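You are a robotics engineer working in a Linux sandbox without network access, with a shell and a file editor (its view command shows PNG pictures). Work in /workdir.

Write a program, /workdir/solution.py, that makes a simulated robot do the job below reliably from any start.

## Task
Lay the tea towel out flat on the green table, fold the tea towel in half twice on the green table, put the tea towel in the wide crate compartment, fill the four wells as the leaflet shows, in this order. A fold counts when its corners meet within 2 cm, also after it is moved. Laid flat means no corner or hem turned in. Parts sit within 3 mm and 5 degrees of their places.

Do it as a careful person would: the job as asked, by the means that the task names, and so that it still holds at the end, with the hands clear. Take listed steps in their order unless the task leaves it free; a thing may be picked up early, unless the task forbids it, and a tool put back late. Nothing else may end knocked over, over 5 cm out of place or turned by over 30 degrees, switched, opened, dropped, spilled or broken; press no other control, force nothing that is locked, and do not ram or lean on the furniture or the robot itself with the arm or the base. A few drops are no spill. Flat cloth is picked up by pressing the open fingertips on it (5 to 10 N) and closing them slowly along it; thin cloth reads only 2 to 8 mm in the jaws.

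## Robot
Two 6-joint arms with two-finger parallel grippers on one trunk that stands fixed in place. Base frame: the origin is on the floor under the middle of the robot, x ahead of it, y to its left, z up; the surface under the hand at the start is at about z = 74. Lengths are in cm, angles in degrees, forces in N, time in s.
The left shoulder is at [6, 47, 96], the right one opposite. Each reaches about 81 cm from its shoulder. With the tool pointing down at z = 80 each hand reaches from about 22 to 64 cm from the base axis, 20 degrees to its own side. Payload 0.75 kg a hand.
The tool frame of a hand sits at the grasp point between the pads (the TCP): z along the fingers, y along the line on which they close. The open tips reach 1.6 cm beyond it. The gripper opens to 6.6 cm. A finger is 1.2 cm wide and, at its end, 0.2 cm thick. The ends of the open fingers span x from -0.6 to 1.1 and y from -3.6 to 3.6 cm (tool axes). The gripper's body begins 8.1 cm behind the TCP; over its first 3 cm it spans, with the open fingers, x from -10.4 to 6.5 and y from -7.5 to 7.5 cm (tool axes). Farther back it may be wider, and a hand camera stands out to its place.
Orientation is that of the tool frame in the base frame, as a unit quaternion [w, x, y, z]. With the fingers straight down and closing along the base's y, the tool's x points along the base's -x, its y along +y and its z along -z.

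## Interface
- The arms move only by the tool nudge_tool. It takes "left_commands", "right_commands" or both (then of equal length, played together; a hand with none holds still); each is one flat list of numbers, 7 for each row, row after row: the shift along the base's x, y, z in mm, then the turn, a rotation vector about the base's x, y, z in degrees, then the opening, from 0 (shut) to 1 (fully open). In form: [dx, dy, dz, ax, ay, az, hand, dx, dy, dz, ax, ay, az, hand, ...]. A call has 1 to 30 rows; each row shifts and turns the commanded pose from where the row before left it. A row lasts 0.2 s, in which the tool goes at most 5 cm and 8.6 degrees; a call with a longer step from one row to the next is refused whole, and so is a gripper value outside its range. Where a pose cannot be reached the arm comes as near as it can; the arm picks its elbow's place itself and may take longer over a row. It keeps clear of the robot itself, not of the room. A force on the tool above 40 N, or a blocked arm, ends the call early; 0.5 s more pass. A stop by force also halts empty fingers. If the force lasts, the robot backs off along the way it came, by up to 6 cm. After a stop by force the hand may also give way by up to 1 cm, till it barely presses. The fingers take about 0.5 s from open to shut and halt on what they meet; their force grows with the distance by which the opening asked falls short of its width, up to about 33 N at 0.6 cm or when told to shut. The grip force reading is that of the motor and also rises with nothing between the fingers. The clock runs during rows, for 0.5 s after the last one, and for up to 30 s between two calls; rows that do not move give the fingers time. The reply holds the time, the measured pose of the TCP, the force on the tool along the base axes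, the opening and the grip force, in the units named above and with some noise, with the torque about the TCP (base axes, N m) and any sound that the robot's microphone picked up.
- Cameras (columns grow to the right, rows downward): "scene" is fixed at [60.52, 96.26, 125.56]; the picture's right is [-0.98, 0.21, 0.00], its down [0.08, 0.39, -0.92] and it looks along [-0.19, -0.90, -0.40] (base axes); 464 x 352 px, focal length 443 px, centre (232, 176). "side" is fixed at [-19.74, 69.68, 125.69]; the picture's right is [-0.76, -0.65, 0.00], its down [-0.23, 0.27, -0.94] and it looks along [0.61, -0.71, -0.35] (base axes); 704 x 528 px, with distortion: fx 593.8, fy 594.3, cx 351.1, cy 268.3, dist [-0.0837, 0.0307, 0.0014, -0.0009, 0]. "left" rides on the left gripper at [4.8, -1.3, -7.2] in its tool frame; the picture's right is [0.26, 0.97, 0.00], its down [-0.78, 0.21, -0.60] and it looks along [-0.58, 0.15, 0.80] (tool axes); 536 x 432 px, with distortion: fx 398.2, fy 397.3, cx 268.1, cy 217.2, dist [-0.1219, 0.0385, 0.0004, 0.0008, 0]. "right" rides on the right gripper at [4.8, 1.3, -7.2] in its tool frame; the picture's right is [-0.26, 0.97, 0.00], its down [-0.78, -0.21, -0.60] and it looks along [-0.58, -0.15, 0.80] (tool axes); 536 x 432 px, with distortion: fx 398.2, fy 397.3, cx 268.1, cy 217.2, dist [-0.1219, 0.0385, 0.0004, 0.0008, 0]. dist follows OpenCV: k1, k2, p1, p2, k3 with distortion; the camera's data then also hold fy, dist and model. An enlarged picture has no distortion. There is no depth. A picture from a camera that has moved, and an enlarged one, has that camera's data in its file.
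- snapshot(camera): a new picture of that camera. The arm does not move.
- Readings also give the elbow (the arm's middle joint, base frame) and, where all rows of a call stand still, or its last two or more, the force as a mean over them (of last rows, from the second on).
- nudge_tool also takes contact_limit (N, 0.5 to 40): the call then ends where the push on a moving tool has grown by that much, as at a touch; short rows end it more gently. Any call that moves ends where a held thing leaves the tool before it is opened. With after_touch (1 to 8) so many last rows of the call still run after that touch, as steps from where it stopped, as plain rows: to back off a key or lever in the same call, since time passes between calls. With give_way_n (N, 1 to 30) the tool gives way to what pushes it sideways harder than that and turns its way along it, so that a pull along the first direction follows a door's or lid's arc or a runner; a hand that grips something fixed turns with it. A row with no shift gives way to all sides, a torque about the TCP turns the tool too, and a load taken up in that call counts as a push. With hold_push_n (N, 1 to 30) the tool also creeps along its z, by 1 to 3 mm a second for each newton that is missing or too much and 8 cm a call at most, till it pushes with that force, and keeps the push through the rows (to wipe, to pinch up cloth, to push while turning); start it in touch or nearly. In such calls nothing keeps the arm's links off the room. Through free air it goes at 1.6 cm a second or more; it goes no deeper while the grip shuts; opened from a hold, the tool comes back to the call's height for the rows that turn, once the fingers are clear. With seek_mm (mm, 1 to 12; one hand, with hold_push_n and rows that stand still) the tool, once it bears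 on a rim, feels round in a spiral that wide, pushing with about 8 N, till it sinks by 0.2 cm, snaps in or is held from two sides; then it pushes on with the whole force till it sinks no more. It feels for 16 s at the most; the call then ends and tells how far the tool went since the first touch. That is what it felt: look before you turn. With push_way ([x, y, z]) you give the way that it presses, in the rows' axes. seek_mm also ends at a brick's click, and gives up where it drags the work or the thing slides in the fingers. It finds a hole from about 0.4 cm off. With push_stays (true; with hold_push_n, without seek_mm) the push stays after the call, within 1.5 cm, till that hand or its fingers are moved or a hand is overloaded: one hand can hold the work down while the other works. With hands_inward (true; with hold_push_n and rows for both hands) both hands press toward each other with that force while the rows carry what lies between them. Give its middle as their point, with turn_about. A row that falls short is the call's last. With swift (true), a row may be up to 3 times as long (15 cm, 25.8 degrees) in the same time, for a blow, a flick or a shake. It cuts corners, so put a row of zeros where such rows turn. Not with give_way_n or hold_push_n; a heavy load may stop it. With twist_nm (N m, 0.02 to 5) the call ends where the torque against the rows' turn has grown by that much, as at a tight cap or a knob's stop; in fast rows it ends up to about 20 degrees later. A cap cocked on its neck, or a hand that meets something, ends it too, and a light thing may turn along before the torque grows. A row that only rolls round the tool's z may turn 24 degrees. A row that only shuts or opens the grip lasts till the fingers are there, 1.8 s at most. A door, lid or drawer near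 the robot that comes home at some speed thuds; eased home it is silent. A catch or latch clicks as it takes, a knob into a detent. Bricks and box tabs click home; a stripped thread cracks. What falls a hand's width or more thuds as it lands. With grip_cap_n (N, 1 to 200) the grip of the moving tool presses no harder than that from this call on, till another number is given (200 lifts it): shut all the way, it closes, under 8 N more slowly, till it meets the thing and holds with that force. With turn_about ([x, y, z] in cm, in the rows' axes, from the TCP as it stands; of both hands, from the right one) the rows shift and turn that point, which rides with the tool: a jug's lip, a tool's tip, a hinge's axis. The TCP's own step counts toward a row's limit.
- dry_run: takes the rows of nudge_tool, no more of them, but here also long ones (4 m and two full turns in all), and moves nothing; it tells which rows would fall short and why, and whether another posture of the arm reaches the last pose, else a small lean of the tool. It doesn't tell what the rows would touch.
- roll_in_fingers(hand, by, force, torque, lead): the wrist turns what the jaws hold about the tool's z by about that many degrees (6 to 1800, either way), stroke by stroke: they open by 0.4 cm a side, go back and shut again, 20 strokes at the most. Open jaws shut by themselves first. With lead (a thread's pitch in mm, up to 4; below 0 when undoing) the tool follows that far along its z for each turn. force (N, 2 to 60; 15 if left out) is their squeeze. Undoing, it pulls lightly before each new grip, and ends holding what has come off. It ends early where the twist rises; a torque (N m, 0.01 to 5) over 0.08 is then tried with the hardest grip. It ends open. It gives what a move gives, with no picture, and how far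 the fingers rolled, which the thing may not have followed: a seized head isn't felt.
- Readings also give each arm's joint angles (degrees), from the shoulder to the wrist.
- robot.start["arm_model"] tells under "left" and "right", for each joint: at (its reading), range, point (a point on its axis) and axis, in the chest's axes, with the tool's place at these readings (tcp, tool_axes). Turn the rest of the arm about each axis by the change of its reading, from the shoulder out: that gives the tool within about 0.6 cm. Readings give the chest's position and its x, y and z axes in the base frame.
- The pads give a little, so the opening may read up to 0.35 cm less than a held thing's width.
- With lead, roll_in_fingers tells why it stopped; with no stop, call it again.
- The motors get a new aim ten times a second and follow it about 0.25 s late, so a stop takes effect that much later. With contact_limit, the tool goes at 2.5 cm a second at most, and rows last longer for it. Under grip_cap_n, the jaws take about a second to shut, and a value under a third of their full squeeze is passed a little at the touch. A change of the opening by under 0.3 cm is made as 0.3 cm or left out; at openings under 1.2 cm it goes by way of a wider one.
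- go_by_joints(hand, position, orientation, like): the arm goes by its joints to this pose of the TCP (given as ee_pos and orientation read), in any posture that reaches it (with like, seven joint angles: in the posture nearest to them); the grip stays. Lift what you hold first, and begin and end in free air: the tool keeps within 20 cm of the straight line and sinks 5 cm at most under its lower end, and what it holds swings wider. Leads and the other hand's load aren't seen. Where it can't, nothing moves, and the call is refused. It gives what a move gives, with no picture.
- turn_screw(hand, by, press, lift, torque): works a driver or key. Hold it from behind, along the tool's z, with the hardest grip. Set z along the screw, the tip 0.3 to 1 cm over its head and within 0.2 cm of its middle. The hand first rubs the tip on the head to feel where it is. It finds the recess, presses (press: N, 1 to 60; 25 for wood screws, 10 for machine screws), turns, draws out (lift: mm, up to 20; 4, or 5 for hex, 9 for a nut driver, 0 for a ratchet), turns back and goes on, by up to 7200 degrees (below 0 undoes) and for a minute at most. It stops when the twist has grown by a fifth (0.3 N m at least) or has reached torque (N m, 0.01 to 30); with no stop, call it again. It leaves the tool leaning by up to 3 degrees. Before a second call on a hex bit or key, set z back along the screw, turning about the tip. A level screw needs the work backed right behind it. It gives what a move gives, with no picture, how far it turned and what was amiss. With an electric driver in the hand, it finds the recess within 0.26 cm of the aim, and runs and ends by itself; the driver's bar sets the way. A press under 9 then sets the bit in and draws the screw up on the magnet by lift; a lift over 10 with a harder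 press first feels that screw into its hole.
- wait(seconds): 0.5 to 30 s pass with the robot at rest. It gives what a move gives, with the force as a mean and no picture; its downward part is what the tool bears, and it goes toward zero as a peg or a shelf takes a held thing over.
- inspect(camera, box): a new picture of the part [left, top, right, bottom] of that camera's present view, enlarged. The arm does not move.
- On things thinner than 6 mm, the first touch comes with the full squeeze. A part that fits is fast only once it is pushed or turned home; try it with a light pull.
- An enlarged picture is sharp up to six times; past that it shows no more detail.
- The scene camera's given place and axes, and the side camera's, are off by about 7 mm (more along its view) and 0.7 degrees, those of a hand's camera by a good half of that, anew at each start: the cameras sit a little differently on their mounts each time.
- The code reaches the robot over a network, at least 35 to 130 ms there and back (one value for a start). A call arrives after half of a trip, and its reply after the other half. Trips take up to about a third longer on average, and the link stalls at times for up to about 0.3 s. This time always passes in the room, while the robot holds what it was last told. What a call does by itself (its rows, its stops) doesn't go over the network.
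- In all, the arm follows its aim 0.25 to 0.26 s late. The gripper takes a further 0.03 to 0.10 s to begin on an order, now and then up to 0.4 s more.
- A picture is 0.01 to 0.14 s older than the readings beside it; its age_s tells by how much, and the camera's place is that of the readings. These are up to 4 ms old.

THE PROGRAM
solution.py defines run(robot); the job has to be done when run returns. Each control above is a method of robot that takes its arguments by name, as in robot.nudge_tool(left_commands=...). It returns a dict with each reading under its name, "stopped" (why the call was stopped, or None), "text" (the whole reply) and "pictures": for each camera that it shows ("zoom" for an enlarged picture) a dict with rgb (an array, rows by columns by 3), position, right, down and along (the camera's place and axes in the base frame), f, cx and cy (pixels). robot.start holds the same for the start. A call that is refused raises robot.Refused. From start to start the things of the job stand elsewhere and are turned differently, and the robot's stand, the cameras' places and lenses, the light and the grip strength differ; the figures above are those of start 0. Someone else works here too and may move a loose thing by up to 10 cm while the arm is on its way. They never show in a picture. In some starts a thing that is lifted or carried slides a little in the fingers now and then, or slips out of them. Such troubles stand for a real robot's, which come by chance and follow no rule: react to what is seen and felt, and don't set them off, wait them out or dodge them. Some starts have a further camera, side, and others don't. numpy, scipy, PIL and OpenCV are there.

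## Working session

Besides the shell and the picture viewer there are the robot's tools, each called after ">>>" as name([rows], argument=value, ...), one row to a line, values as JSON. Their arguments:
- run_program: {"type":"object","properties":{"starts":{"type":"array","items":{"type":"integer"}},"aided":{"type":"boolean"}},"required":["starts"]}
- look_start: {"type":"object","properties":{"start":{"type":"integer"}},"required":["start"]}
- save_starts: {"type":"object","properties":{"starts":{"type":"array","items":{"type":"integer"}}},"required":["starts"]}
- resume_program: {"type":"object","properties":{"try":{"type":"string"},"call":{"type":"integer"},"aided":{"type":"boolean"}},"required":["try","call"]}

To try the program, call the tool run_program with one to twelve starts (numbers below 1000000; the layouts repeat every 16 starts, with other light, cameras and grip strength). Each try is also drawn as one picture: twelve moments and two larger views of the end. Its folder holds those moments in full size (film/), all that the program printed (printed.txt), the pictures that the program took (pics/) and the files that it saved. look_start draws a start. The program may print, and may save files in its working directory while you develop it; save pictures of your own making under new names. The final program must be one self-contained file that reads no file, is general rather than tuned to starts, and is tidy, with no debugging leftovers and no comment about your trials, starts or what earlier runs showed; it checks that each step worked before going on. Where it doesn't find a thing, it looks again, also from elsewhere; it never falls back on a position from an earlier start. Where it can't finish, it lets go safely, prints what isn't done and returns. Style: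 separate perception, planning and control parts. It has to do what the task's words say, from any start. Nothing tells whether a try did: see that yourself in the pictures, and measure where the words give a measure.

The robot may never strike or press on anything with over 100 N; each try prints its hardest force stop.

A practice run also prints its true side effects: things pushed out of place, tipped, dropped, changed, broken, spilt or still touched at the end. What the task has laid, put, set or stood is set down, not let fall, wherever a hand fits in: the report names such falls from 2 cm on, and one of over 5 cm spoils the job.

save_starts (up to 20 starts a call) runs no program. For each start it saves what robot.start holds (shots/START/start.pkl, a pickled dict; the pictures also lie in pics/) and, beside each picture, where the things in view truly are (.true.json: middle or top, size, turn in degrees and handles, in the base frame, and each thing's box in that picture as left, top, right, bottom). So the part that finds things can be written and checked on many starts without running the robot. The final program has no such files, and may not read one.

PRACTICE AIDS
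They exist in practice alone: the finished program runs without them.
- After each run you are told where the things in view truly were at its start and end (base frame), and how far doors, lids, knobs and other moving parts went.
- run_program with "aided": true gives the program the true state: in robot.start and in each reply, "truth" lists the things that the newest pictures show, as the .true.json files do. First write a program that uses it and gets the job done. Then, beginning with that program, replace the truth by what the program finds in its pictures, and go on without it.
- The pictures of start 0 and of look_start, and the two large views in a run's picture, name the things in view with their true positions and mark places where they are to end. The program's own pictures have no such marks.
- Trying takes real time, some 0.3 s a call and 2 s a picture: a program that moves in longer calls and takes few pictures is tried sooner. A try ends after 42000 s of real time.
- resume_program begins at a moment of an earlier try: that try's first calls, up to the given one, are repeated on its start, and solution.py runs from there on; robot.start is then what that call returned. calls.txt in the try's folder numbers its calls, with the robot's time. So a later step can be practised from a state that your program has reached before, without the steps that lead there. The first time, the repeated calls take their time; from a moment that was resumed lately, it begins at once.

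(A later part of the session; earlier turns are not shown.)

```bash
cd /workdir; cat dev/devkit.py dev/cl3.py dev/cl4.py dev/cl5.py dev/e14.py; cat dev/build.sh
```

```text
# ---- development only
import pickle, time, os, sys, traceback
np.set_printoptions(precision=2, suppress=True, linewidth=200)
T0 = time.time(); np.set_printoptions(legacy='1.25')
class Tap:
    def __init__(s, robot):
        s.robot = robot; s.start = robot.start; s.Refused = robot.Refused; s.log = [('start', {}, robot.start)]
        s.truth = {t['name']: t for t in robot.start.get('truth', [])}; s.out = open('dev.txt', 'w'); s.t = robot.start.get('t', 0); s.n = 0
    def say(s, *a):
        print('[%d %.0fs %.0fr]' % (s.n, s.t, time.time() - T0), *a, file=s.out, flush=True)
    def __getattr__(s, name):
        def call(**kw):
            r = getattr(s.robot, name)(**kw); s.n += 1
            s.log.append((name, kw, r)); s.t = r.get('t', s.t)
            for t in r.get('truth', []): s.truth[t['name']] = t
            odd = [(k + ': ' + str(r[k]))[:130] for k in r if not k.startswith(('left_', 'right_', 'chest', 'left joints', 'right joints', 'stops so', 'stopped in')) and k not in ('t', 'text', 'pictures', 'truth', 'taken', 'head pan, tilt') and r[k] is not None]
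            if odd and name != 'inspect': s.say('NOTE', name, odd)
            return r
        return call
    def save(s):
        pickle.dump(s.log, open('log.pkl', 'wb'))
def report(g, tag=''):
    for h in HANDS:
        a, b = g.pose(h), g.target(h)
        g.robot.say(tag, h[0], a.p, 'err', a.p - b.p, turn_vector(a.R @ b.R.T).round(1), 'F', g.force(h), 'op', g.opening(h), g.reading[h + '_finger_force'])
def run(robot):
    tap = Tap(robot)
    try:
        main(tap)
    except Exception:
        print(traceback.format_exc()[-250:]); tap.say(traceback.format_exc())
    tap.save()
Corner=namedtuple('Corner','p a b')
def tw(g,tag):
    g.robot.snapshot(camera='scene'); T=g.robot.truth['tea towel']
    g.robot.say(tag,'open',T['lies_open'],'top',T['top_z'],T['own_corners']); return np.array(T['own_corners'])[:,:2]
def both(g,tag):
    if 'side' in g.robot.start['pictures']: g.robot.snapshot(camera='side')
    return tw(g,tag)
def corners(g): return np.array(g.robot.truth['tea towel']['own_corners'])[:,:2]
def rep(g,hands,tag):
    for h in hands:
        a,b=g.pose(h),g.target(h); g.robot.say(tag,h[0],'tip',tip_of(a),'err',tip_of(a)-tip_of(b),'op',g.opening(h))
def corner_pinch(g,h,c,want,k=0,swings=range(-45,46,15),inner=3.4,sweep=1.0):
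    """c.a is the hem to hang from; want is the heading that it is to take"""
    m=unit(c.a+c.b); turn=wrap(want-heading(c.a)); opts=[]; side=np.sign(across(c.a)@c.b)
    for sw in swings:
        out=along(heading(-m)+sw*side); e=c.p+m*2.2+out*1.556/math.cos(math.radians(45-abs(sw))); i=inner+.4*k-.6*abs(sw)/45
        opts+=[(cost+.3*abs(sw),p) for cost,p in pinch_options(g.arms[h],e-out*i,out,i+1.4,g.blocks,turn,sweep=sweep)]
    if not opts: raise Failure('no pinch %s %s'%(h,c.p))
    p=min(opts,key=lambda o:o[0])[1]; p.corner=c; p.inset=np.array([(p.spot-c.p)@c.a,(p.spot-c.p)@c.b]); p.want=turn; return p
def sure(g,make,hands):
    G={}; todo=list(hands)
    for k in range(4):
        now={h:make(h,k) for h in todo}; held=g.pinch(now); G.update(now)
        g.robot.say('TRY',k,{h:(g.opening(h),round(now[h].width,1),now[h].pitch,now[h].sweep) for h in now})
        todo=[h for h in todo if h not in held]
        if not todo: return G
        [g.look(h) for h in todo]; tw(g,'retry')
    raise Failure('no grip')
def pair(mid,z,angle,span,turns): return {h:(at_height(mid+along(angle)*span/2*SIDE[h],z),turns[h]) for h in HANDS}
def hoist(g,G,place,top,span):
    tips={h:tip_of(g.target(h)) for h in HANDS}; mid=(tips['left']+tips['right'])/2; d=(tips['left']-tips['right'])[:2]; a0=heading(d); s0=min(norm(d),span)
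    return [pair(mid[:2]+(place-mid[:2])*t**2,mid[2]+(top-mid[2])*min(1,t*1.3),a0+wrap(90-a0)*t,s0+(span-s0)*t,{h:G[h].turn+(G[h].want-G[h].turn)*t for h in G}) for t in np.linspace(0,1,11)[1:]]
def look_over(g,tag,at,dist=40,gap=11):
    g.travel({h:viewing_pose(h,(at[0],at[1]+SIDE[h]*gap,74),dist,tool_axes(-SIDE[h]*25,-4)) for h in HANDS},{h:6.6 for h in HANDS})
    [g.look(h) for h in HANDS]; return tw(g,tag)
def flat_corner(C,i,j):
    k=(2*i-j)%4; a=unit(C[j]-C[i]); b=across(a)*np.sign(across(a)@(C[k]-C[i])); return Corner(C[i],a,b)
def hang_lay(g,G,y,long=45.,short=30.4,x1=29.5,drop=1.5):
    span=long-sum(k.inset[0] for k in G.values()); L=short-np.mean([k.inset[1] for k in G.values()]); top=74+L+2.5; x0=x1+L+5; T={h:G[h].want for h in G}
    g.carry(G,hoist(g,G,np.array([x0,y]),top,span),15,rest=3); tw(g,'hang')
    g.carry(G,[pair(np.array([x0-d,y]),74+z,90,span,T) for d,z in((8,L-2.5),(x0-x1-7,6),(x0-x1-1,drop+.5),(x0-x1,drop))],12); rep(g,G,'laid'); tw(g,'laid'); g.let_go(G)
def park(g,name,to):
    t=g.robot.truth[name]; c=np.array(t['centre']); top=t['foot_top_z'][1]; arm=g.arms['left']; az=heading(c-arm.shoulder)
    yaw=az if 'tin' in name or 'bottle' in name else az+wrap(t['yaw']-az,180); z=top-(3.5 if 'bottle' in name else 1.8)
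    for pitch in range(0,46,3):
        P=Pose(at_height(c,z),tool_axes(yaw,pitch)); Q=Pose(at_height(to,z+.1),tool_axes(heading(np.array(to)-arm.shoulder[:2]),pitch))
        if all(arm.inverse(raised(x,d),2) is not None for x in(P,Q) for d in(0,10)): break
    g.travel({'left':raised(P,8)},{'left':6.6 if 'tin' in name else 5.5},ease=False); g.move({'left':P}); g.jaws({'left':0},2,grip_cap_n=15)
    g.move({'left':[raised(P,9),raised(Q,9),Q]},by_joints=True); g.jaws({'left':6.6},grip_cap_n=200); g.move({'left':raised(Q,9)},ease=False)
def start_up(robot):
    g=Rig(robot); N=int(os.getcwd().split('start')[-1]); S=N%16
    for h in HANDS: g.arms[h].errors=np.array(CAL[N][h]); g.resync(h)
    g.blocks+=[Block((42,-34),0,(14,14.4),77.6),Block((73.5,-25),6,(9.7,21),100.5,.5)]
    g.travel({h:Pose(np.array([34,SIDE[h]*25,100.]),tool_axes(0)) for h in HANDS},ease=False)
    for n,to in {3:[('blue matchbox',(66,42)),('wax melt bar',(59,50)),('candle tin',(38,49))],5:[('blue matchbox',(66,38)),('wax melt bar',(48,50)),('small oil bottle',(36,50))]}[S]:
        park(g,n,to)
        if n=='candle tin':
            g.travel({'left':viewing_pose('left',(44,38,74),40,tool_axes(0,-10))}); g.look('left')
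            if norm(np.array(robot.truth[n]['centre'][:2])-to)>4: park(g,n,to)
    return g,S,(N//16)*2+(S==5)
def flatten(g,S,sweep,y=9.5,drop=1.5):
    outs={3:(65,-105),5:(62,-108)}[S]; tw(g,'parked')
    def make(h,k):
        o=outs[h=='right']; s=SIDE[h]; return corner_pinch(g,h,Corner(corners(g)[2 if s>0 else 3],along(o-135*s),along(o+135*s)),-90*s,k,sweep=sweep)
    G=sure(g,make,HANDS); T={h:G[h].want for h in G}
    g.carry(G,hoist(g,G,np.array([29.5,-2]),118.5,25),18,rest=3); tw(g,'hang')
    g.carry(G,[pair(np.array([29.5+d,-2]),z,90,25,T) for d,z in((8,113),(24,97.5))],14); g.jaws({'right':6.6})
    g.move({'right':[G['right'].carried(np.array([52,-26,100.])),viewing_pose('right',(30,4,74),34,tool_axes(70,12))]},20,True); g.look('right'); C=tw(g,'let go')
    def make(h,k):
        C=corners(g); b=unit(C[0]-C[1]); return corner_pinch(g,h,Corner(C[1],across(b),b),90,k,sweep=sweep)
    G['right']=sure(g,make,['right'])['right']; L=G['left']; L.inset=L.inset[::-1]; L.want+=90
    hang_lay(g,G,y,drop=drop); C=look_over(g,'lay2',(42,y))
    if max(abs(norm(C-np.roll(C,1,0))-[45,30.3,45,30.3]))>1.6:
        G=sure(g,lambda h,k:corner_pinch(g,h,flat_corner(corners(g),*((2,1) if h=='left' else (1,2))),-90*SIDE[h],k,sweep=sweep),HANDS)
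        hang_lay(g,G,y,drop=drop); look_over(g,'lay3',(42,y))
def hem_pinch(g,h,c,s,want,k=0,inner=3.4,layers=1):
    """on the hem along c.a, s from the corner; want is the heading that c.a is to take"""
    i=inner+.4*k; turn=wrap(want-heading(c.a)); spot=c.p+c.a*s+c.b*i
    opts=list(pinch_options(g.arms[h],spot,-c.b,min(6.5,i+1.4+.3*(layers>1)),g.blocks,turn,layers=layers))
    if not opts: raise Failure('no hem pinch %s %s'%(h,spot))
    p=min(opts,key=lambda o:o[0])[1]; p.corner=c; p.inset=np.array([s,i]); p.want=turn; return p
def start_up(robot):
    g=Rig(robot); N=int(os.getcwd().split('start')[-1]); S=N%16
    for h in HANDS: g.arms[h].errors=np.array(CAL[N][h]); g.resync(h)
    g.blocks+=[Block((42,-34),0,(14,14.4),77.6),Block((73.5,-25),6,(9.7,21),100.5,.5) if S==3 else Block((73.5,-38),-8,(9.7,21),100.5,.5)]
    g.travel({h:Pose(np.array([34,SIDE[h]*25,100.]),tool_axes(0)) for h in HANDS},ease=False)
    for n,to in {3:[('wax melt bar',(67,34)),('small oil bottle',(67,50)),('blue matchbox',(67,42)),('candle tin',(59,50))],5:[('blue matchbox',(67,34)),('wax melt bar',(67,42)),('small oil bottle',(68,50))]}[S]:
        park(g,n,to)
    return g,S,(N//16)*2+(S==5)
def near_pair(g,s,inner=3.4): return sure(g,lambda h,k:hem_pinch(g,h,flat_corner(corners(g),*((2,1) if h=='left' else (1,2))),s,-90*SIDE[h],k,inner),HANDS)
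def hoist(g,G,place,top,span,angle=90):
    tips={h:tip_of(g.target(h)) for h in HANDS}; mid=(tips['left']+tips['right'])/2; d=(tips['left']-tips['right'])[:2]; a0=heading(d); s0=min(norm(d),span)
    return [pair(mid[:2]+(place-mid[:2])*t**2,mid[2]+(top-mid[2])*min(1,t*1.3),a0+wrap(angle-a0)*t,s0+(span-s0)*t,{h:G[h].turn+(G[h].want-G[h].turn)*t for h in G}) for t in np.linspace(0,1,11)[1:]]
def flatten(g,S,s,y=11,drop=1.2):
    o={3:65,5:62}[S]; tw(g,'parked')
    def make(h,k):
        if h=='left': return corner_pinch(g,h,Corner(corners(g)[2],along(o-135),along(o+135)),0,k)
        return hem_pinch(g,h,Corner(corners(g)[3],along(42),along(132)),5.5,180,k)
    G=sure(g,make,HANDS); span=29.5-2.4-5.5
    g.carry(G,hoist(g,G,np.array([42,-11]),118.5,span,180),18,rest=3); tw(g,'hang'); T={h:G[h].want for h in G}
    g.carry(G,[pair(np.array([42,-11+d]),z,180,span,T) for d,z in((6,114),(17,102))],14); g.jaws({'right':6.6})
    g.move({'left':[G['left'].carried(np.array([31,11,97.])),G['left'].carried(np.array([31,17,94.]))],'right':[G['right'].carried(np.array([54,-6,106.])),viewing_pose('right',(36,-6,74),34,tool_axes(45,0))]},20,True); g.look('right'); C=tw(g,'let go')
    def make(h,k):
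        C=corners(g); b=unit(C[0]-C[1]); return hem_pinch(g,h,Corner(C[1],across(b),b),5,90,k)
    G['right']=sure(g,make,['right'])['right']; L=G['left']; L.inset=L.inset[::-1]
    hang_lay(g,G,y,drop=drop); C=look_over(g,'lay2',(42,y))
    if max(abs(norm(C-np.roll(C,1,0))-[45,30.3,45,30.3]))>1.3:
        hang_lay(g,near_pair(g,s),y,drop=drop); look_over(g,'lay3',(42,y))
def fold1(g,s,drop,apex,y=12.5):
    G=near_pair(g,s); tw(g,'gripped')
    span=45.2-2*s; L=30.4-np.mean([k.inset[1] for k in G.values()]); R=L-15.2; T={h:G[h].want for h in G}; x0=27.5
    at=lambda d,z:pair(np.array([x0+d,y]),74+z,90,span,T)
    g.carry(G,hoist(g,G,np.array([36,y]),74+L+3,span)+[at(0,L+3)],14,rest=3); both(g,'hung')
    g.carry(G,[at(1,L+1.5),at(9,L-3),at(9+R+2,R-1.5)],10); C=tw(g,'flipped'); [g.look(h) for h in G]
    def aim(h,C):
        c=flat_corner(C,*((3,0) if h=='left' else (0,3))); return c.p+c.a*(G[h].inset[0]+.1)+c.b*(G[h].inset[1]-.3),c.b
    arc=lambda C,d,z:{h:(at_height(aim(h,C)[0]+aim(h,C)[1]*d,74+z),T[h]) for h in G}
    g.carry(G,[arc(C,R,apex*R),arc(C,.55*R,(apex-.2)*R)],10); [g.look(h) for h in G]; C=tw(g,'over0')
    g.carry(G,[arc(C,.28*R,.5*R)],10); [g.look(h) for h in G]; C=tw(g,'over')
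    g.carry(G,[arc(C,.06*R,.25*R),arc(C,0,drop+.2)],7); rep(g,G,'down'); tw(g,'held1')
    g.let_go(G,rise=9); [g.look(h) for h in G]; C=look_over(g,'FOLD1',(38,y),30,15); g.robot.say('GAP1',C[2]-C[3],C[1]-C[0])
def skid(g,h,a,b,width=5.,push=4.,z=74.4):
    """press on the cloth at a=(xy,yaw) and move it to b"""
    arm=g.arms[h]; n=2+int(max(norm(b[0]-a[0])/1.6,abs(b[1]-a[1])/5))
    def at(t,dz,pitch,extra=0):
        R=tool_axes(a[1]+(b[1]-a[1])*t,pitch); return tip_pose(at_height(a[0]+(b[0]-a[0])*t+extra,z+dz+.6*abs(R[2,0])),R)
    pitch=next(p for p in sorted(range(-36,46,3),key=abs) if all(arm.inverse(at(t,dz,p),2) is not None for t in(0,.5,1) for dz in(0,2.5)))
    g.travel({h:at(0,2.3,pitch)},{h:width},ease=False); g.move({h:at(0,1.2,pitch)},8); g.settle([h],.25,1)
    g.play({h:g.track(h,[at(0,0,pitch)]*2,[3,3])},None,{h:[0,0,0,push/2,push]}); dz=float(np.clip(g.pose(h).p[2]-at(0,0,pitch).p[2],-.5,.8)); first=tip_of(g.pose(h))
    g.play({h:g.track(h,[at(t,dz,pitch) for t in np.r_[np.linspace(0,1,n+1)[1:],1]],[1]*(n+1))},None,{h:[push]})
    g.robot.say('skid',pitch,round(dz,2),tip_of(g.pose(h))-first,b[0]-a[0],g.force(h))
    g.resync(h); g.move({h:raised(g.target(h),3)},8,ease=False)
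def fold2E(g,side,over,tilt,apex,edge=55.):
    h='left'; C=corners(g); Rt,Lf=(C[0]+C[1])/2,(C[2]+C[3])/2; u=unit(Lf-Rt); a=Lf-across(u)*7.4-u*5.8
    g.travel({'right':HOME['right']},ease=False)
    skid(g,h,(a,heading(u)-180),(np.array([37.,edge+over-5.8]),-90))
    g.travel({h:viewing_pose(h,(35,edge-2,74),28,tool_axes(0,-8)),'right':viewing_pose('right',(35,edge+over-43,74),30,tool_axes(60,10))},{x:6.6 for x in HANDS}); [g.look(x) for x in HANDS]; C=both(g,'overhang')
    Rt,Lf=(C[0]+C[1])/2,(C[2]+C[3])/2; u=unit(Lf-Rt); w=-across(u); gap=.9; t=(edge+gap-(Rt+w*side)[1])/u[1]; tip=Rt+w*side+u*t; inner=45-t; yaw=heading(u)-90; g.robot.say('inner',inner,tip)
    P=lambda xy,z,roll,yaw=yaw:tip_pose(at_height(xy,z),tool_axes(yaw,0,roll))
    g.travel({h:P(tip+u*7,87,-78),'right':HOME['right']},{h:6.2},ease=False); g.move({h:[P(tip+u*7,73.7,-78),P(tip+u*1,73.7,-78)]},12); g.settle([h],.2,2); g.look(h)
    g.move({h:P(tip,73.7,-78)},6); g.jaws({h:0},6,{h:P(tip,74.3,-78)}); g.play({h:[g.goal[h]]*2}); rep(g,[h],'edge grip'); g.look(h); C=both(g,'gripped2')
    if not g.holds_cloth(h): raise Failure('no edge grip')
    R=22.5-inner
    def arc(C,d,z,roll):
        c=(C[0]+C[1])/2; v=unit(tip-w*side-c); return P(c-across(v)*side+v*(inner+d),74+z,roll,heading(v)-90)
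    g.move({h:[arc(C,2*R-1,2.5,-68),arc(C,2*R-5,7,-50),arc(C,2*R-12,apex*.8,-25),arc(C,R,apex,-5)]},10,True); g.look(h); C=both(g,'apex2')
    g.move({h:[arc(C,11,apex*.8,15),arc(C,4,7.5,tilt-8)]},10,True); g.look(h); C=both(g,'over2')
    g.move({h:[arc(C,.3,3.5,tilt),arc(C,-.2,1.0,tilt)]},7,True); rep(g,[h],'down'); g.look(h); both(g,'held2')
    g.jaws({h:1.6},3,{h:arc(C,.2,1.4,tilt)}); g.move({h:[arc(C,-inner-1,1.6,tilt-10),arc(C,-inner-3,6,tilt-25)]},7,ease=False)
    C=both(g,'FOLD2'); g.robot.say('GAP2',C-C.mean(0),round(norm(C[:,None]-C).max(),2)); c=C.mean(0)
    g.travel({h:viewing_pose(h,(c[0]+6,c[1]+8,74),32,tool_axes(-60,0))},{h:6.6}); g.look(h); return u
def transfer(g,kind,u):
    h='right'; c=corners(g).mean(0); w=-across(u); mid=c+w*7.4+u*11; box=np.array([42,-30.5])
    turn={'T3':-90,'T1':0,'T4':90}[kind]; goal=np.array([41.,-1.5 if turn else 2]); y0=-55-turn*.75
    skid(g,'left',(mid,y0+heading(u)-90),(goal,y0+turn),6.,4.,74.6)
    g.travel({'left':HOME['left'],h:viewing_pose(h,(41,-3,74),32,tool_axes(50,5))},{x:6.6 for x in HANDS}); g.look(h); C=both(g,'SKID'); g.robot.say('GAPs',C-C.mean(0),round(norm(C[:,None]-C).max(),2))
    c=C.mean(0); Q=np.array(g.robot.truth['tea towel']['corners'])[:,:2]; g.robot.say('quad',Q); near=Q[:,1].min()
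    def make(h,k):
        if kind=='T1': return hem_pinch(g,h,Corner(np.array([c[0],C[:,1].min()]),along(0),along(90)),5,90,k,3.6+min(1,np.ptp(C[:,1])),4)
        if kind=='T4': return hem_pinch(g,h,Corner(np.array([c[0],C[:,1].min()]),along(180),along(90)),7.5,180,k,3.6+min(1,np.ptp(C[:,1])),4)
        return hem_pinch(g,h,Corner(np.array([c[0],np.sort(Q[:,1])[:2].mean()]),along(0),along(90)),11,0,k,3.6,4)
    G=sure(g,make,[h]); k=G[h]; g.look(h); both(g,'gripped3'); p=tip_of(g.target(h)); inner=k.inset[1]
    at=lambda x,y,z,t=0:{h:(np.array([x,y,74.5+z]),90*t)}
    if kind=='T1':
        L=22.5-inner; a=box[0]-15; b=box[0]+11.6-inner; y=box[1]+5-7.6
        g.carry(G,[at(p[0],p[1]+2,8),at(p[0],p[1]+8,L+2),at(p[0],p[1]+6,L+6,.1),at((p[0]+a)/2,(p[1]+y)/2,L+6,.5),at(a,y,L+6,1)],10,rest=3); both(g,'hang3')
        g.carry(G,[at(a,y,L+2.5,1),at(a+(b-a)*.25,y,L-1,1),at(a+(b-a)*.75,y,8,1),at(b,y,3.5,1),at(b,y,1.2,1)],8)
    else:
        x=box[0]+(3.7 if kind=='T4' else 0); b=box[1]-8.6+inner
        g.carry(G,[at(x,p[1]-2,5),at(x,-15,8.5),at(x,-23,8.5)],8); both(g,'hang3'); g.carry(G,[at(x,b+4,6),at(x,b,3.5),at(x,b,1.2)],8)
    both(g,'held3'); g.let_go(G,3,10); C=tw(g,'MOVED'); g.robot.say('GAP3',C-C.mean(0),round(norm(C[:,None]-C).max(),2))
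    g.travel({h:viewing_pose(h,(*box,74),32,tool_axes(20,-5))},{h:6.6}); g.look(h); both(g,'end')
def hem_of(C,d):
    """indices of the left and right corner of the near (d=1) or far (d=-1) long hem"""
    a,b=sorted([(1,2),(0,3)],key=lambda p:d*C[list(p),0].sum())[0]
    return (a,b) if C[a,1]>C[b,1] else (b,a)
def look4(g,tag,xs,y,half=19):
    for x in xs:
        g.travel({h:plan_look(g.arms[h],(x,y+SIDE[h]*half),34,g.blocks) for h in HANDS},{h:6.6 for h in HANDS}); [g.look(h) for h in HANDS]
    return tw(g,tag)
def take_hem(g,s,d,inner=3.1):
    def make(h,k):
        C=corners(g); i,j=hem_of(C,d); return hem_pinch(g,h,flat_corner(C,*((i,j) if h=='left' else (j,i))),s,-90*SIDE[h],k,inner)
    return sure(g,make,HANDS)
def sheet_of(G): return 45.1-sum(k.inset[0] for k in G.values()), 30.4-np.mean([k.inset[1] for k in G.values()]), {h:G[h].want for h in G}
def hang(g,G,x0,y,d):
    span,L,T=sheet_of(G); top=74+L+4
    g.carry(G,hoist(g,G,np.array([x0+d*12,y]),top,span)+[pair(np.array([x0,y]),top,90,span,T)],16,calm=True); both(g,'hung')
    return lambda a,z:pair(np.array([x0+d*a,y]),74+z,90,span,T)
def flip_lay(g,G,y,d,speed):
    span,L,T=sheet_of(G); at=hang(g,G,44.5-d*16.5,y,d); D=L+3.5
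    g.carry(G,[at(1,L+2.5),at(10,L-2.5),at(D-7,6),at(D-1,1.7),at(D,1.1)],speed,calm=True); rep(g,G,'laid'); tw(g,'laid'); g.let_go(G)
    return look4(g,'lay',(56,33)[::d],y)
def flatten(g,S,s,speed,y=12):
    o={3:65,5:62}[S]; tw(g,'parked')
    def make(h,k):
        if h=='left': return corner_pinch(g,h,Corner(corners(g)[2],along(o-135),along(o+135)),0,k)
        return hem_pinch(g,h,Corner(corners(g)[3],along(42),along(132)),s,180,k,3.1)
    G=sure(g,make,HANDS); span=29.5-2.4-s
    g.carry(G,hoist(g,G,np.array([43,-11]),119.5,span,180),18,calm=True); tw(g,'hang'); T={h:G[h].want for h in G}
    g.carry(G,[pair(np.array([43,-11+d]),z,180,span,T) for d,z in((7,114),(17,102))],14,calm=True); g.jaws({'right':6.6})
    g.move({'left':[G['left'].carried(np.array([31,11,97.])),G['left'].carried(np.array([31,17,94.]))],'right':[G['right'].carried(np.array([54,-6,106.])),viewing_pose('right',(36,-6,74),34,tool_axes(45,0))]},20,True); g.look('right'); C=tw(g,'let go')
    def make(h,k):
        C=corners(g); b=unit(C[0]-C[1]); return hem_pinch(g,h,Corner(C[1],across(b),b),s,90,k,3.1)
    G['right']=sure(g,make,['right'])['right']; L=G['left']; L.inset=L.inset[::-1]
    C=flip_lay(g,G,y,1,speed); d=1
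    if max(abs(norm(C-np.roll(C,1,0))-[45,30.3,45,30.3]))>1.4:
        g.robot.say('AGAIN',d)
        flip_lay(g,take_hem(g,s,d),y,d,speed)
    return d
def fold1(g,s,d,apex,speed,y=13.5):
    idx=hem_of(corners(g),-d); G=take_hem(g,s,d); tw(g,'gripped'); span,L,T=sheet_of(G); R=L-15.2; at=hang(g,G,39.5-d*10.5,y,d)
    g.carry(G,[at(1,L+2.5),at(10,L-2.5),at(10+R+1,R-2)],speed,calm=True); C=tw(g,'flipped')
    def arc(C,a,z):
        l,r=C[idx[0]],C[idx[1]]; u=unit(l-r); b=-across(u)*d; phi=np.clip(heading(u)-90,-6,6)
        foot=r+u*(y-r[1])/u[1]; mid=np.array([foot[0]+d*15,y])-b*(15-(30.4-L)+.2-a)
        return pair(mid,74+z,90+phi,span,{h:T[h]+phi for h in T})
    g.carry(G,[arc(C,R+1,apex*R),arc(C,.6*R,(apex-.15)*R)],10); [g.look(h) for h in G]; C=tw(g,'over0')
    g.carry(G,[arc(C,.28*R,.52*R)],10); [g.look(h) for h in G]; C=tw(g,'over')
    g.carry(G,[arc(C,.06*R,.25*R),arc(C,0,1.)],7); rep(g,G,'down'); [g.look(h) for h in G]; tw(g,'held1')
    g.let_go(G,rise=7); C=look4(g,'FOLD1',(39,),y); g.robot.say('GAP1',*[(C[3-i]-C[i])*[d,1] for i in idx])
def transfer(g,u,side,inner):
    h='right'; c=corners(g).mean(0); w=-across(u)*(1 if c[0]<37 else -1); mid=c+w*7.4+u*11; box=np.array([42,-30.5]); y0=-55
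    skid(g,'left',(mid,y0+heading(u)-90),(np.array([41.,2]),y0),6.,4.,74.6); sg=np.sign(w[0])
    g.travel({'left':HOME['left'],h:plan_look(g.arms[h],(41,-3),32,g.blocks)},{x:6.6 for x in HANDS}); g.look(h); C=both(g,'SKID'); g.robot.say('GAPs',C-C.mean(0),round(norm(C[:,None]-C).max(),2))
    def make(h,k):
        C=corners(g); c=C.mean(0); return hem_pinch(g,h,Corner(np.array([c[0],C[:,1].min()]),along(90-90*sg),along(90)),side,180-90*sg,k,inner+min(1,np.ptp(C[:,1])),4)
    G=sure(g,make,[h]); k=G[h]; g.look(h); both(g,'gripped3'); p=tip_of(g.target(h)); inner=k.inset[1]
    at=lambda x,y,z,t=0:{h:(np.array([x,y,74.5+z]),90*t)}
    L=22.5-inner; a=box[0]-15; b=box[0]+11.6-inner; y=box[1]+.8+(side-7.6)*sg
    g.carry(G,[at(p[0],p[1]+2,8),at(p[0],p[1]+8,L+2),at(p[0],p[1]+6,L+6,.1),at((p[0]+a)/2,(p[1]+y)/2,L+6,.5),at(a+5,y,L+6,1),at(a+4,y,L+2,1)],12,calm=True); both(g,'hang3')
    g.carry(G,[at(a+(b-a)*.35,y,L-1.5,1),at(a+(b-a)*.8,y,8,1),at(b,y,3.5,1),at(b,y,1.2,1)],8)
    both(g,'held3'); g.let_go(G,3,10); C=tw(g,'MOVED'); g.robot.say('GAP3',C-C.mean(0),round(norm(C[:,None]-C).max(),2))
    g.travel({h:plan_look(g.arms[h],box,34,g.blocks)},{h:6.6}); g.look(h); both(g,'end')
def fold2E(g,d,side=7.4,over=3.6,tilt=35,apex=16,edge=55.):
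    h='left'
    def axis(C):
        Rt,Lf=sorted([(C[0]+C[1])/2,(C[2]+C[3])/2],key=lambda p:p[1]); return Rt,Lf,unit(Lf-Rt)
    Rt,Lf,u=axis(corners(g)); a=Lf-across(u)*7.4*d-u*5.8
    g.travel({'right':HOME['right']},ease=False)
    skid(g,h,(a,heading(u)-180),(np.array([37.,edge+over-5.8]),-90))
    g.travel({h:plan_look(g.arms[h],(37,edge-2),28,g.blocks),'right':plan_look(g.arms['right'],(37,edge+over-43),30,g.blocks)},{x:6.6 for x in HANDS}); [g.look(x) for x in HANDS]; C=both(g,'overhang')
    Rt,Lf,u=axis(C); w=-across(u)*d; gap=.9; t=(edge+gap-(Rt+w*side)[1])/u[1]; tip=Rt+w*side+u*t; inner=45-t; yaw=heading(u)-90; g.robot.say('inner',inner,tip)
    P=lambda xy,z,roll,yaw=yaw:tip_pose(at_height(xy,z),tool_axes(yaw,0,roll))
    g.travel({h:P(tip+u*7,87,-78),'right':HOME['right']},{h:6.2},ease=False); g.move({h:[P(tip+u*7,73.7,-78),P(tip+u*1,73.7,-78)]},12); g.settle([h],.2,2); g.look(h)
    g.move({h:P(tip,73.7,-78)},6); g.jaws({h:0},6,{h:P(tip,74.3,-78)}); g.play({h:[g.goal[h]]*2}); rep(g,[h],'edge grip'); g.look(h); C=both(g,'gripped2')
    if not g.holds_cloth(h): raise Failure('no edge grip')
    R=22.5-inner
    def arc(C,a,z,roll):
        c=axis(C)[0] if not idx else C[idx].mean(0); v=unit(tip-w*side-c); return P(c-across(v)*side*d+v*(inner+a),74+z,roll,heading(v)-90)
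    idx=[0,1] if C[0,1]<C[3,1] else [2,3]
    g.move({h:[arc(C,2*R-1,2.5,-68),arc(C,2*R-5,7,-50),arc(C,2*R-12,apex*.8,-25),arc(C,R,apex,-5)]},12,True); g.look(h); C=both(g,'apex2')
    g.move({h:[arc(C,11,apex*.8,15),arc(C,4,7.5,tilt-8)]},10,True); g.look(h); C=both(g,'over2')
    g.move({h:[arc(C,.3,3.5,tilt),arc(C,-.2,1.0,tilt)]},7,True); rep(g,[h],'down'); g.look(h); both(g,'held2')
    g.jaws({h:1.6},3,{h:arc(C,.2,1.4,tilt)}); g.move({h:[arc(C,-inner-1,1.6,tilt-10),arc(C,-inner-3,6,tilt-25)]},7,ease=False)
    C=both(g,'FOLD2'); g.robot.say('GAP2',C-C.mean(0),round(norm(C[:,None]-C).max(),2)); c=C.mean(0)
    g.travel({h:plan_look(g.arms[h],(37,c[1]+8),32,g.blocks)},{h:6.6}); g.look(h); return u
def main(robot):
    g,S,K=start_up(robot); J=K//2; s=(1.7,2.4,3.1)[J%3]; apex=(.85,1.)[(J//3+K)%2]; speed=(9,16)[J//3]; side=(7.4,5.)[K%2]; inner=(3.6,4.2)[J%2]
    robot.say('variant',dict(s=s,apex=apex,speed=speed,side=side,inner=inner))
    d=flatten(g,S,s,speed); robot.say('FLAT CALL',robot.n); fold1(g,s,d,apex,speed); robot.say('FOLD1 CALL',robot.n)
    C=corners(g)
    if max(norm(C-C[::-1]))>3: return
    u=fold2E(g,d); robot.say('FOLD2 CALL',robot.n); transfer(g,u,side,inner)
#!/bin/bash
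# usage: build.sh [extra files]; concatenates the parts into solution.py
cd /workdir; cat src/[a-y]_*.py > dev/core.py; cat dev/core.py "$@" > solution.py; python3 -m py_compile solution.py
```

```bash
cd /workdir; cat dev/tools.py dev/t8.py dev/t9.py dev/fake.py dev/show.py dev/sh.py dev/ov.py dev/an2.py dev/crop.py dev/mkcal.py; ls runs | sed 's/_start.*//' | uniq -c; ls shots
```

```text
import pickle,json,glob,numpy as np,cv2
from PIL import Image
from scipy.spatial.transform import Rotation as Rot
def truth(s):
    seen={}
    for f in sorted(glob.glob(f'/workdir/shots/{s%16}/pics/*.true.json')):
        for t in json.load(open(f))['things']: seen[t['name']]=t
    return seen
def start(s): return pickle.load(open(f'/workdir/shots/{s}/start.pkl','rb'))
def camR(p): return np.array([p['right'],p['down'],p['along']]).T
def proj(p,X,R=None,c=None):
    R=camR(p) if R is None else R; c=p['position'] if c is None else c
    Y=(np.asarray(X,float)-c)@R; x=Y[...,0]/Y[...,2]; y=Y[...,1]/Y[...,2]
    k1,k2,p1,p2,k3=p.get('dist',[0]*5); r2=x*x+y*y; k=1+k1*r2+k2*r2*r2
    return np.stack([p['f']*(x*k+2*p1*x*y+p2*(r2+2*x*x))+p['cx'],p.get('fy',p['f'])*(y*k+p1*(r2+2*y*y)+2*p2*x*y)+p['cy']],-1)
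def shape(t):
    a,b,h=np.array(t['size'])/2; n=t['name']
    th=np.linspace(0,2*np.pi,48)
    if n=='candle tin': P=[(a*np.cos(u),a*np.sin(u),z) for u in th for z in(-h,h)]
    elif 'bottle' in n: P=[(r*np.cos(u),r*np.sin(u),z) for u in th for r,z in((a,-h),(a,1.0),(1.0,h))]
    else: P=[(x,y,z) for x in(-a,a) for y in(-b,b) for z in(-h,h)]
    return Rot.from_euler('z',t['yaw'],degrees=True).apply(P)+t['centre']
def sheet(ims,cols,out,scale=1):
    ims=[np.asarray(Image.open(i).convert('RGB')) if isinstance(i,str) else i for i in ims]
    ims=[np.dstack([i]*3) if i.ndim==2 else i for i in ims]
    if scale!=1: ims=[cv2.resize(i,None,fx=scale,fy=scale,interpolation=cv2.INTER_AREA if scale<1 else cv2.INTER_CUBIC) for i in ims]
    h=max(i.shape[0] for i in ims); w=max(i.shape[1] for i in ims)
    W=np.zeros((h*((len(ims)+cols-1)//cols),w*cols,3),np.uint8)
    for k,i in enumerate(ims): W[(k//cols)*h:(k//cols)*h+i.shape[0],(k%cols)*w:(k%cols)*w+i.shape[1]]=i
    Image.fromarray(W).save('/workdir/view/'+out)
np.set_printoptions(precision=2,suppress=True,linewidth=220)
def load(run,core,cal=None):
    """views of a run, with the call number and the truth of the moment"""
    import os
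    L=pickle.load(open(f'/workdir/runs/{run}/log.pkl','rb')); st=L[0][2]
    s=int(run.split('start')[1].split('_')[0])
    if 'arm_model' not in st: st=start(s%16)
    arms={h:core.Arm(h,st) for h in core.HANDS}
    f=f'/workdir/runs/{run}/cal.pkl'
    if not os.path.exists(f): f=f'/workdir/runs/005_start{s}/cal.pkl'
    for h,e in (cal or pickle.load(open(f,'rb'))).items(): arms[h].errors=e
    out=[]; last=L[0][2]; T={}
    for i,(n,kw,r) in enumerate(L):
        if 'left_ee_pos' in r: last=r
        T=dict(T,**{t['name']:t for t in r.get('truth',[])})
        if n=='snapshot' and kw['camera'] in core.HANDS:
            h=kw['camera']; v=core.View(r['pictures'][h],arms[h],np.array(last[h+'_joint angles'])[core.Arm.JOINTS],last[h+'_opening']); v.n=i; v.truth=T; out.append(v)
    return arms,out
def rect(v,z,x0,x1,y0,y1,res=.2):
    X,Y=np.meshgrid(np.arange(x1,x0,-res),np.arange(y1,y0,-res),indexing='ij')
    u=v.project(np.dstack([X,Y,np.full_like(X,z)])).astype(np.float32)
    return cv2.remap(v.rgb,u[...,0],u[...,1],cv2.INTER_LINEAR)
from tools import *
import core
from core import *
S=[0,1,2,3,4,5,8,9,12,13,14,15]
def chroma(v):
    f=v.smooth+4; c=np.log(f[...,[0,2]]/f[...,1:2])
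    g=(c[...,0]<-.11)&(c[...,1]<-.08)&(f[...,1]>70)&(f[...,1]<250)
    t=np.median(c[g],0) if g.mean()>.02 else np.array([-.19,-.23])
    return c-t
ims=[]
for s in S:
    arms,V=load(f'005_start{s}',core); V=V[:20]
    hid={h:grown(np.percentile([v.smooth.max(2) for v in V if v.arm.hand==h],80,axis=0)<80,5) for h in HANDS}
    X,Y=np.meshgrid(np.arange(92,12,-.25),np.arange(62,-86,-.25),indexing='ij'); G=np.dstack([X,Y,X*0+74.1])
    free=np.zeros(X.shape); seen=np.zeros(X.shape); acc=np.zeros(X.shape+(3,)); W=np.zeros(X.shape)
    for v in V:
        c=chroma(v); tab=(c[...,0]<.085)&(abs(c[...,1])<.11)&(c[...,0]>-.15)&(v.smooth[...,1]>45)
        u=v.project(G).astype(np.float32); rm=lambda a:cv2.remap(a.astype(np.float32),u[...,0],u[...,1],cv2.INTER_LINEAR)
        ok=rm(~hid[v.arm.hand])>.99; t=rm(tab)*ok; free+=t; seen+=ok
        d=G-v.camera.p; w=ok*(-d[...,2]/norm(d))**30+1e-12*ok; acc+=rm(v.rgb)*w[...,None]; W+=w
    im=(acc/np.maximum(W,1e-20)[...,None]); m=(free>.6); im[m]=(40,90,40); im[seen==0]=(0,0,80)
    im=im.astype(np.uint8).copy()
    for x in range(20,91,10): cv2.line(im,(0,int((92-x)*4)),(8,int((92-x)*4)),(255,255,0))
    for c in truth(s)['tea towel']['own_corners']: cv2.circle(im,(int((62-c[1])*4),int((92-c[0])*4)),3,(0,255,255))
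    cv2.putText(im,str(s),(12,20),0,.7,(255,255,0),2); ims.append(im)
sheet(ims,3,'a.png')
from fake import *
import os,time
for n in map(int,sys.argv[1:]):
    os.makedirs(f'/tmp/start{n}',exist_ok=True); os.chdir(f'/tmp/start{n}'); t0=time.time()
    f=Fake(n%16); sol.np.set_printoptions(precision=2); cnt=[0]; far=False
    def tw(g,tag):
        if tag=='lay': cnt[0]+=1; tag+=str(cnt[0])
        x=48 if far else 32
        T=g.robot.truth['tea towel']; C={'let go':[(59,-10),(29,-10),(31,17),(53,0)],'lay1':[(30,-10.5+2*(n%16==5)),(60.3,-10.5),(60.3,34.5),(30,34.5)],'lay2':[(59,-10.5),(29,-10.5),(29,34.5),(59,34.5)],'flipped':[(x,-10),(x,-10),(x+1,35),(x+1,35)],'overhang':[(44.4 if far else 30,13.6)]*2+[(44.4 if far else 30,58)]*2,'FOLD2':[(44.4 if far else 30,13.6)]*4,'SKID':[(48.5 if far else 33.5,-9)]*4}.get(tag)
        if C: g.robot.truth['tea towel']=dict(T,own_corners=[list(c)+[74] for c in C],corners=[[30,-9,74],[52,-9,74],[52,6,74],[30,6,74]])
        return np.array(g.robot.truth['tea towel']['own_corners'],float)[:,:2]
    sol.tw=tw; sol.run(f); print(n,f.t,time.time()-t0)
"""kinematic stand-in for dry checks"""
import sys,pickle,numpy as np,importlib.util
from tools import start,truth,Rot
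spec=importlib.util.spec_from_file_location('sol','/workdir/solution.py'); sol=importlib.util.module_from_spec(spec); spec.loader.exec_module(sol)
class Fake:
    Refused=RuntimeError
    def __init__(s,n):
        s.start=dict(start(n)); s.start['truth']=list(truth(n).values()); s.r=dict(s.start); s.g=sol.Rig(s); s.aim=dict(s.g.aim); s.t=0
    def nudge_tool(s,**kw):
        r=dict(s.r,stopped=None,text='',pictures={}); r.pop('arm_model',0); r.pop('truth',0)
        for h in sol.HANDS:
            rows=np.reshape(kw.get(h+'_commands',[]),(-1,7)); a=s.g.arms[h]
            for row in rows:
                assert sol.norm(row[:3])<=50 and sol.norm(row[3:6])<=8.6 and 0<=row[6]<=1,row
                s.aim[h]=sol.Pose(s.aim[h].p+row[:3]/10,sol.turn_matrix(row[3:6])@s.aim[h].R); q=a.inverse(s.aim[h],-12)
                assert q is not None,(h,s.aim[h])
                if ((q<a.low)|(q>a.high)).any(): print('limit',h,q)
                F=a.sag(q)-a.rest_error(q,1); q=np.clip(np.array(r[h+'_joint angles'])[a.JOINTS],q+a.sag(q)-F,q+a.sag(q)+F); r[h+'_joint angles']=list(np.insert(q,2,0)); r[h+'_opening']=max(.2,row[6]*6.6)
                P=a.forward(q); r[h+'_ee_pos']=list(P.p); r[h+'_orientation']=list(np.roll(Rot.from_matrix(P.R).as_quat(),1))
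            if len(rows): n=len(rows)
        s.t+=n*.2+.6; r['t']=s.t; s.r=r; return r
    def snapshot(s,camera): return dict(pictures={camera:s.start['pictures'][camera]})
import sys,re,glob
run=sys.argv[1]; pat=re.compile(sys.argv[2]); only=sys.argv[3].split(',') if len(sys.argv)>3 and sys.argv[3] else None
for d in sorted(glob.glob(f'/workdir/runs/{run}_start*'),key=lambda d:int(d.split('start')[1].split('_')[0])):
    s=d.split('start')[1]
    if only and s not in only: continue
    print('==',s)
    for l in open(d+'/dev.txt').read().replace('\n ',' ').split('\n'):
        if pat.search(l): print(re.sub(r' +',' ',l.replace(', 74.1]',']').replace(', ',' '))[:int(sys.argv[4]) if len(sys.argv)>4 else 170])
import sys
from tools import *
run=sys.argv[1]; L=pickle.load(open(f'/workdir/runs/{run}/log.pkl','rb')); cams=sys.argv[2].split(','); a,b=int(sys.argv[3]),int(sys.argv[4])
ims=[]
for i,(n,kw,r) in enumerate(L):
    if n=='snapshot' and kw['camera'] in cams and a<=i<=b:
        im=np.ascontiguousarray(r['pictures'][kw['camera']]['rgb']).copy(); cv2.putText(im,f'{i} {kw["camera"][0]}',(5,25),0,.9,(255,255,0),2); ims.append(im)
print(len(ims)); sheet(ims,int(sys.argv[5]),sys.argv[7] if len(sys.argv)>7 else 'a.png',float(sys.argv[6]))
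# usage: ov.py run tag-regex [starts] [x0,x1,y0,y1] [res] [cols]: top-down picture from the last two hand views before each matching state
import sys,re,os
from an2 import *
import core
run=sys.argv[1]; only=sys.argv[3].split(',') if len(sys.argv)>3 and sys.argv[3] else None
x0,x1,y0,y1=map(float,(sys.argv[4] if len(sys.argv)>4 and sys.argv[4] else '21,63,-18,38').split(',')); res=float(sys.argv[5]) if len(sys.argv)>5 else .15
ims=[]
for d in runs(run):
    s=d.split('start')[1]
    if only and s not in only: continue
    f=f'/workdir/runs/012_start{s}/cal.pkl'; cal=pickle.load(open(f,'rb')) if os.path.exists(f) and not os.path.exists(d+'/cal.pkl') else None
    arms,V=load(os.path.basename(d),core,cal)
    for t,C,n,*_ in states(d):
        if not re.match(sys.argv[2],t): continue
        X,Y=np.meshgrid(np.arange(x1,x0,-res),np.arange(y1,y0,-res),indexing='ij'); G=np.dstack([X,Y,X*0+74.2]); acc=np.zeros(X.shape+(3,)); W=np.zeros(X.shape)
        for v in [v for v in V if n-int(os.environ.get("B",3))<=v.n<=n]:
            u=v.project(G).astype(np.float32); rm=lambda a:cv2.remap(a.astype(np.float32),u[...,0],u[...,1],cv2.INTER_LINEAR)
            ok=rm(~v.fingers)>.99; dd=G-v.camera.p; w=ok*(-dd[...,2]/np.linalg.norm(dd,axis=-1))**40+1e-18*ok; acc+=rm(v.rgb)*w[...,None]; W+=w
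        im=(acc/np.maximum(W,1e-25)[...,None]).astype(np.uint8).copy()
        for i,c in enumerate(C): cv2.circle(im,(int((y1-c[1])/res),int((x1-c[0])/res)),3,[(0,255,255),(0,0,255),(255,0,255),(255,255,0)][i])
        cv2.putText(im,f'{s} {t}',(4,16),0,.55,(255,255,0),2); ims.append(im)
sheet(ims,int(sys.argv[6]) if len(sys.argv)>6 else 5,'a.png')
import sys,re,glob,numpy as np
from tools import *
def states(d):
    out=[]
    for l in open(d+'/dev.txt'):
        m=re.match(r'\[(\d+) (\d+)s \d+r\] (.*?) open (\S+) top (\S+) (\[\[.*\]\])',l)
        if m: out.append((m[3],np.array(eval(m[6])),int(m[1]),float(m[4]),float(m[5])))
    return out
def runs(run): return sorted(glob.glob(f'/workdir/runs/{run}_start*'),key=lambda d:int(d.split('start')[1].split('_')[0]))
def skew(C,held=None):
    u=C[2]+C[3]-C[0]-C[1]; v=C[0]+C[3]-C[1]-C[2]
    return -np.degrees(np.arcsin(u@v/np.linalg.norm(u)/np.linalg.norm(v)))
if __name__=='__main__':
  for d in runs(sys.argv[1]):
    print(d.split('start')[1],' | '.join('%s %.1f (%s)'%(t,skew(C),' '.join('%.1f'%x for x in np.linalg.norm(C-np.roll(C,-1,0),axis=1))) for t,C,*_ in states(d) if re.match(sys.argv[2],t)))
import sys
from tools import *
# usage: crop.py out cols scale run:call:x0,y0,x1,y1 ...
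ims=[]; logs={}
for a in sys.argv[4:]:
    p=a.split(':'); run=p[0]
    if run not in logs: logs[run]=pickle.load(open(f'/workdir/runs/{run}/log.pkl','rb'))
    n,kw,r=logs[run][int(p[1])]; im=np.ascontiguousarray(list(r['pictures'].values())[0]['rgb'])
    if len(p)>2: x0,y0,x1,y1=map(int,p[2].split(',')); im=im[y0:y1,x0:x1]
    k=float(sys.argv[3])/im.shape[1]; im=cv2.resize(im,None,fx=k,fy=k,interpolation=cv2.INTER_CUBIC); cv2.putText(im,run[9:]+':'+p[1],(5,25),0,.8,(255,255,0),2); ims.append(im)
sheet(ims,int(sys.argv[2]),sys.argv[1])
import pickle,glob,numpy as np
out={}
for d in sorted(glob.glob('/workdir/runs/*_start*')):
    try: cal=pickle.load(open(d+'/cal.pkl','rb'))
    except Exception: continue
    st=pickle.load(open(d+'/log.pkl','rb'))[0][2]
    if st.get('t',0)>0: continue
    out[tuple(st['left_ee_pos'])]=(int(d.split('start')[1]),{h:[round(float(x),3) for x in e] for h,e in cal.items()})
open('/workdir/dev/cals.py','w').write('\nCALS='+repr(out)+'\n')
print(sorted(v[0] for v in out.values()))
      1 002
      1 003
      3 004
     12 005
      3 006
      3 007
      1 008
      3 009
      3 010
     12 011
     12 012
     12 013
     12 014
     12 015
     12 016
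0
1
10
11
12
13
14
15
2
3
4
5
6
7
8
9
```

View /workdir/start0/pics/000_side.png

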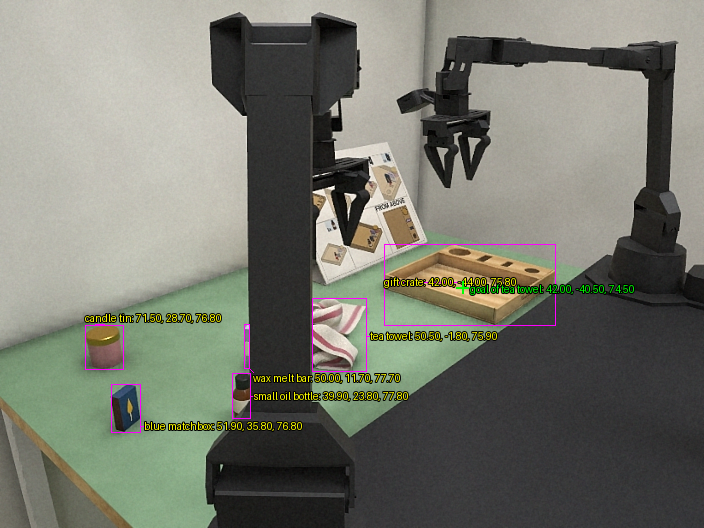

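```bash
cd /workdir; cat shots/0/pics/000_side.true.json | head -c 3000; echo; cd dev; python3 show.py 016 'variant|GAP|TRY|AGAIN|Failure' 3,5,19 200; nproc; free -g
```

```text
{"time_s": 0.0, "things": [{"name": "tea towel", "centre": [50.5, -1.8, 75.9], "corners": [[37.8, 2.7, 74.4], [52.5, -19.1, 74.2], [62.3, -10.7, 74.1], [61.1, 6.0, 74.1]], "top_z": 80.1, "own_corners": [[42.8, 6.0, 74.1], [51.4, 5.0, 74.1], [61.1, 6.0, 74.1], [52.5, -19.1, 74.2]], "lies_open": 0.28, "box": [312, 298, 366, 371]}, {"name": "green table", "top": [54.9, -14.0, 74.0], "size": [118.0, 67.9], "yaw": 90.0}, {"name": "wide crate compartment", "top": [42.0, -40.5, 74.5], "size": [20.4, 26.6], "yaw": -90.0}, {"name": "candle tin", "centre": [71.5, 28.7, 76.8], "size": [5.5, 5.5, 5.6], "yaw": -127.0, "tilt": 0, "foot_top_z": [74.0, 79.6], "box": [85, 325, 123, 369]}, {"name": "wax melt bar", "centre": [50.0, 11.7, 77.7], "size": [5.0, 1.8, 7.5], "yaw": -149.0, "tilt": 0, "foot_top_z": [74.0, 81.5], "box": [244, 324, 249, 368]}, {"name": "blue matchbox", "centre": [51.9, 35.8, 76.8], "size": [3.6, 1.5, 5.6], "yaw": 110.0, "tilt": 0, "foot_top_z": [74.0, 79.6], "box": [111, 384, 140, 432]}, {"name": "small oil bottle", "centre": [39.9, 23.8, 77.8], "size": [3.2, 3.2, 7.6], "yaw": 53.0, "tilt": 0, "foot_top_z": [74.0, 81.6], "box": [232, 373, 250, 418]}, {"name": "gift crate", "centre": [42.0, -44.0, 75.8], "size": [28.8, 28.0, 3.6], "yaw": -90.0, "tilt": 0, "foot_top_z": [74.0, 77.6], "box": [384, 244, 555, 325]}]}
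== 3
[25 54s 135r] variant {'s': 1.7 'apex': 0.85 'speed': 9 'side': 7.4 'inner': 3.6}
[33 66s 214r] TRY 0 {'left': (0.0 4.8 3 1.0) 'right': (0.0 4.5 0 1.0)}
[43 80s 307r] TRY 1 {'left': (0.22 5.2 6 1.0) 'right': (0.24 4.9 0 1.0)}
[55 108s 551r] TRY 0 {'right': (0.22 4.5 0 1.0)}
[69 129s 687r] AGAIN 1
[74 140s 742r] TRY 0 {'left': (0.26 4.5 0 1.0) 'right': (0.24 4.5 0 1.0)}
[94 172s 945r] TRY 0 {'left': (0.24 4.5 0 1.0) 'right': (0.24 4.5 0 1.0)}
[118 194s 1100r] GAP1 [ -0.9 -44.7] [ 0.9 44.7]
== 5
[19 44s 116r] variant {'s': 1.7 'apex': 1.0 'speed': 9 'side': 5.0 'inner': 3.6}
[27 56s 176r] TRY 0 {'left': (0.15 4.8 3 1.0) 'right': (0.22 4.5 9 1.0)}
[39 84s 395r] TRY 0 {'right': (0.0 4.5 0 1.0)}
[46 92s 460r] TRY 1 {'right': (0.24 4.9 0 1.0)}
[60 114s 602r] AGAIN 1
[66 125s 648r] TRY 0 {'left': (0.22 4.5 0 1.0) 'right': (0.15 4.5 0 1.0)}
[85 156s 828r] TRY 0 {'left': (0.26 4.5 0 1.0) 'right': (0.31 4.5 0 1.0)}
[109 178s 1007r] GAP1 [ 1.1 -43.3] [-1.1 43.3]
== 19
[25 56s 136r] variant {'s': 2.4 'apex': 0.85 'speed': 9 'side': 7.4 'inner': 4.2}
[32 67s 207r] TRY 0 {'left': (0.15 4.8 3 1.0) 'right': (0.21 4.5 0 1.0)}
[44 95s 453r] TRY 0 {'right': (0.21 4.5 0 1.0)}
[58 116s 587r] AGAIN 1
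[65 128s 642r] TRY 0 {'left': (0.21 4.5 0 1.0) 'right': (0.23 4.5 0 1.0)}
[84 162s 878r] TRY 0 {'left': (0.21 4.5 0 1.0) 'right': (0.23 4.5 0 1.0)}
[108 184s 1053r] GAP1 [ 2.1 -45. ] [-2.1 45. ]
2
               total        used        free      shared  buff/cache   available
Mem:               3           0           3           0           0           3
Swap:              0           0           0
```

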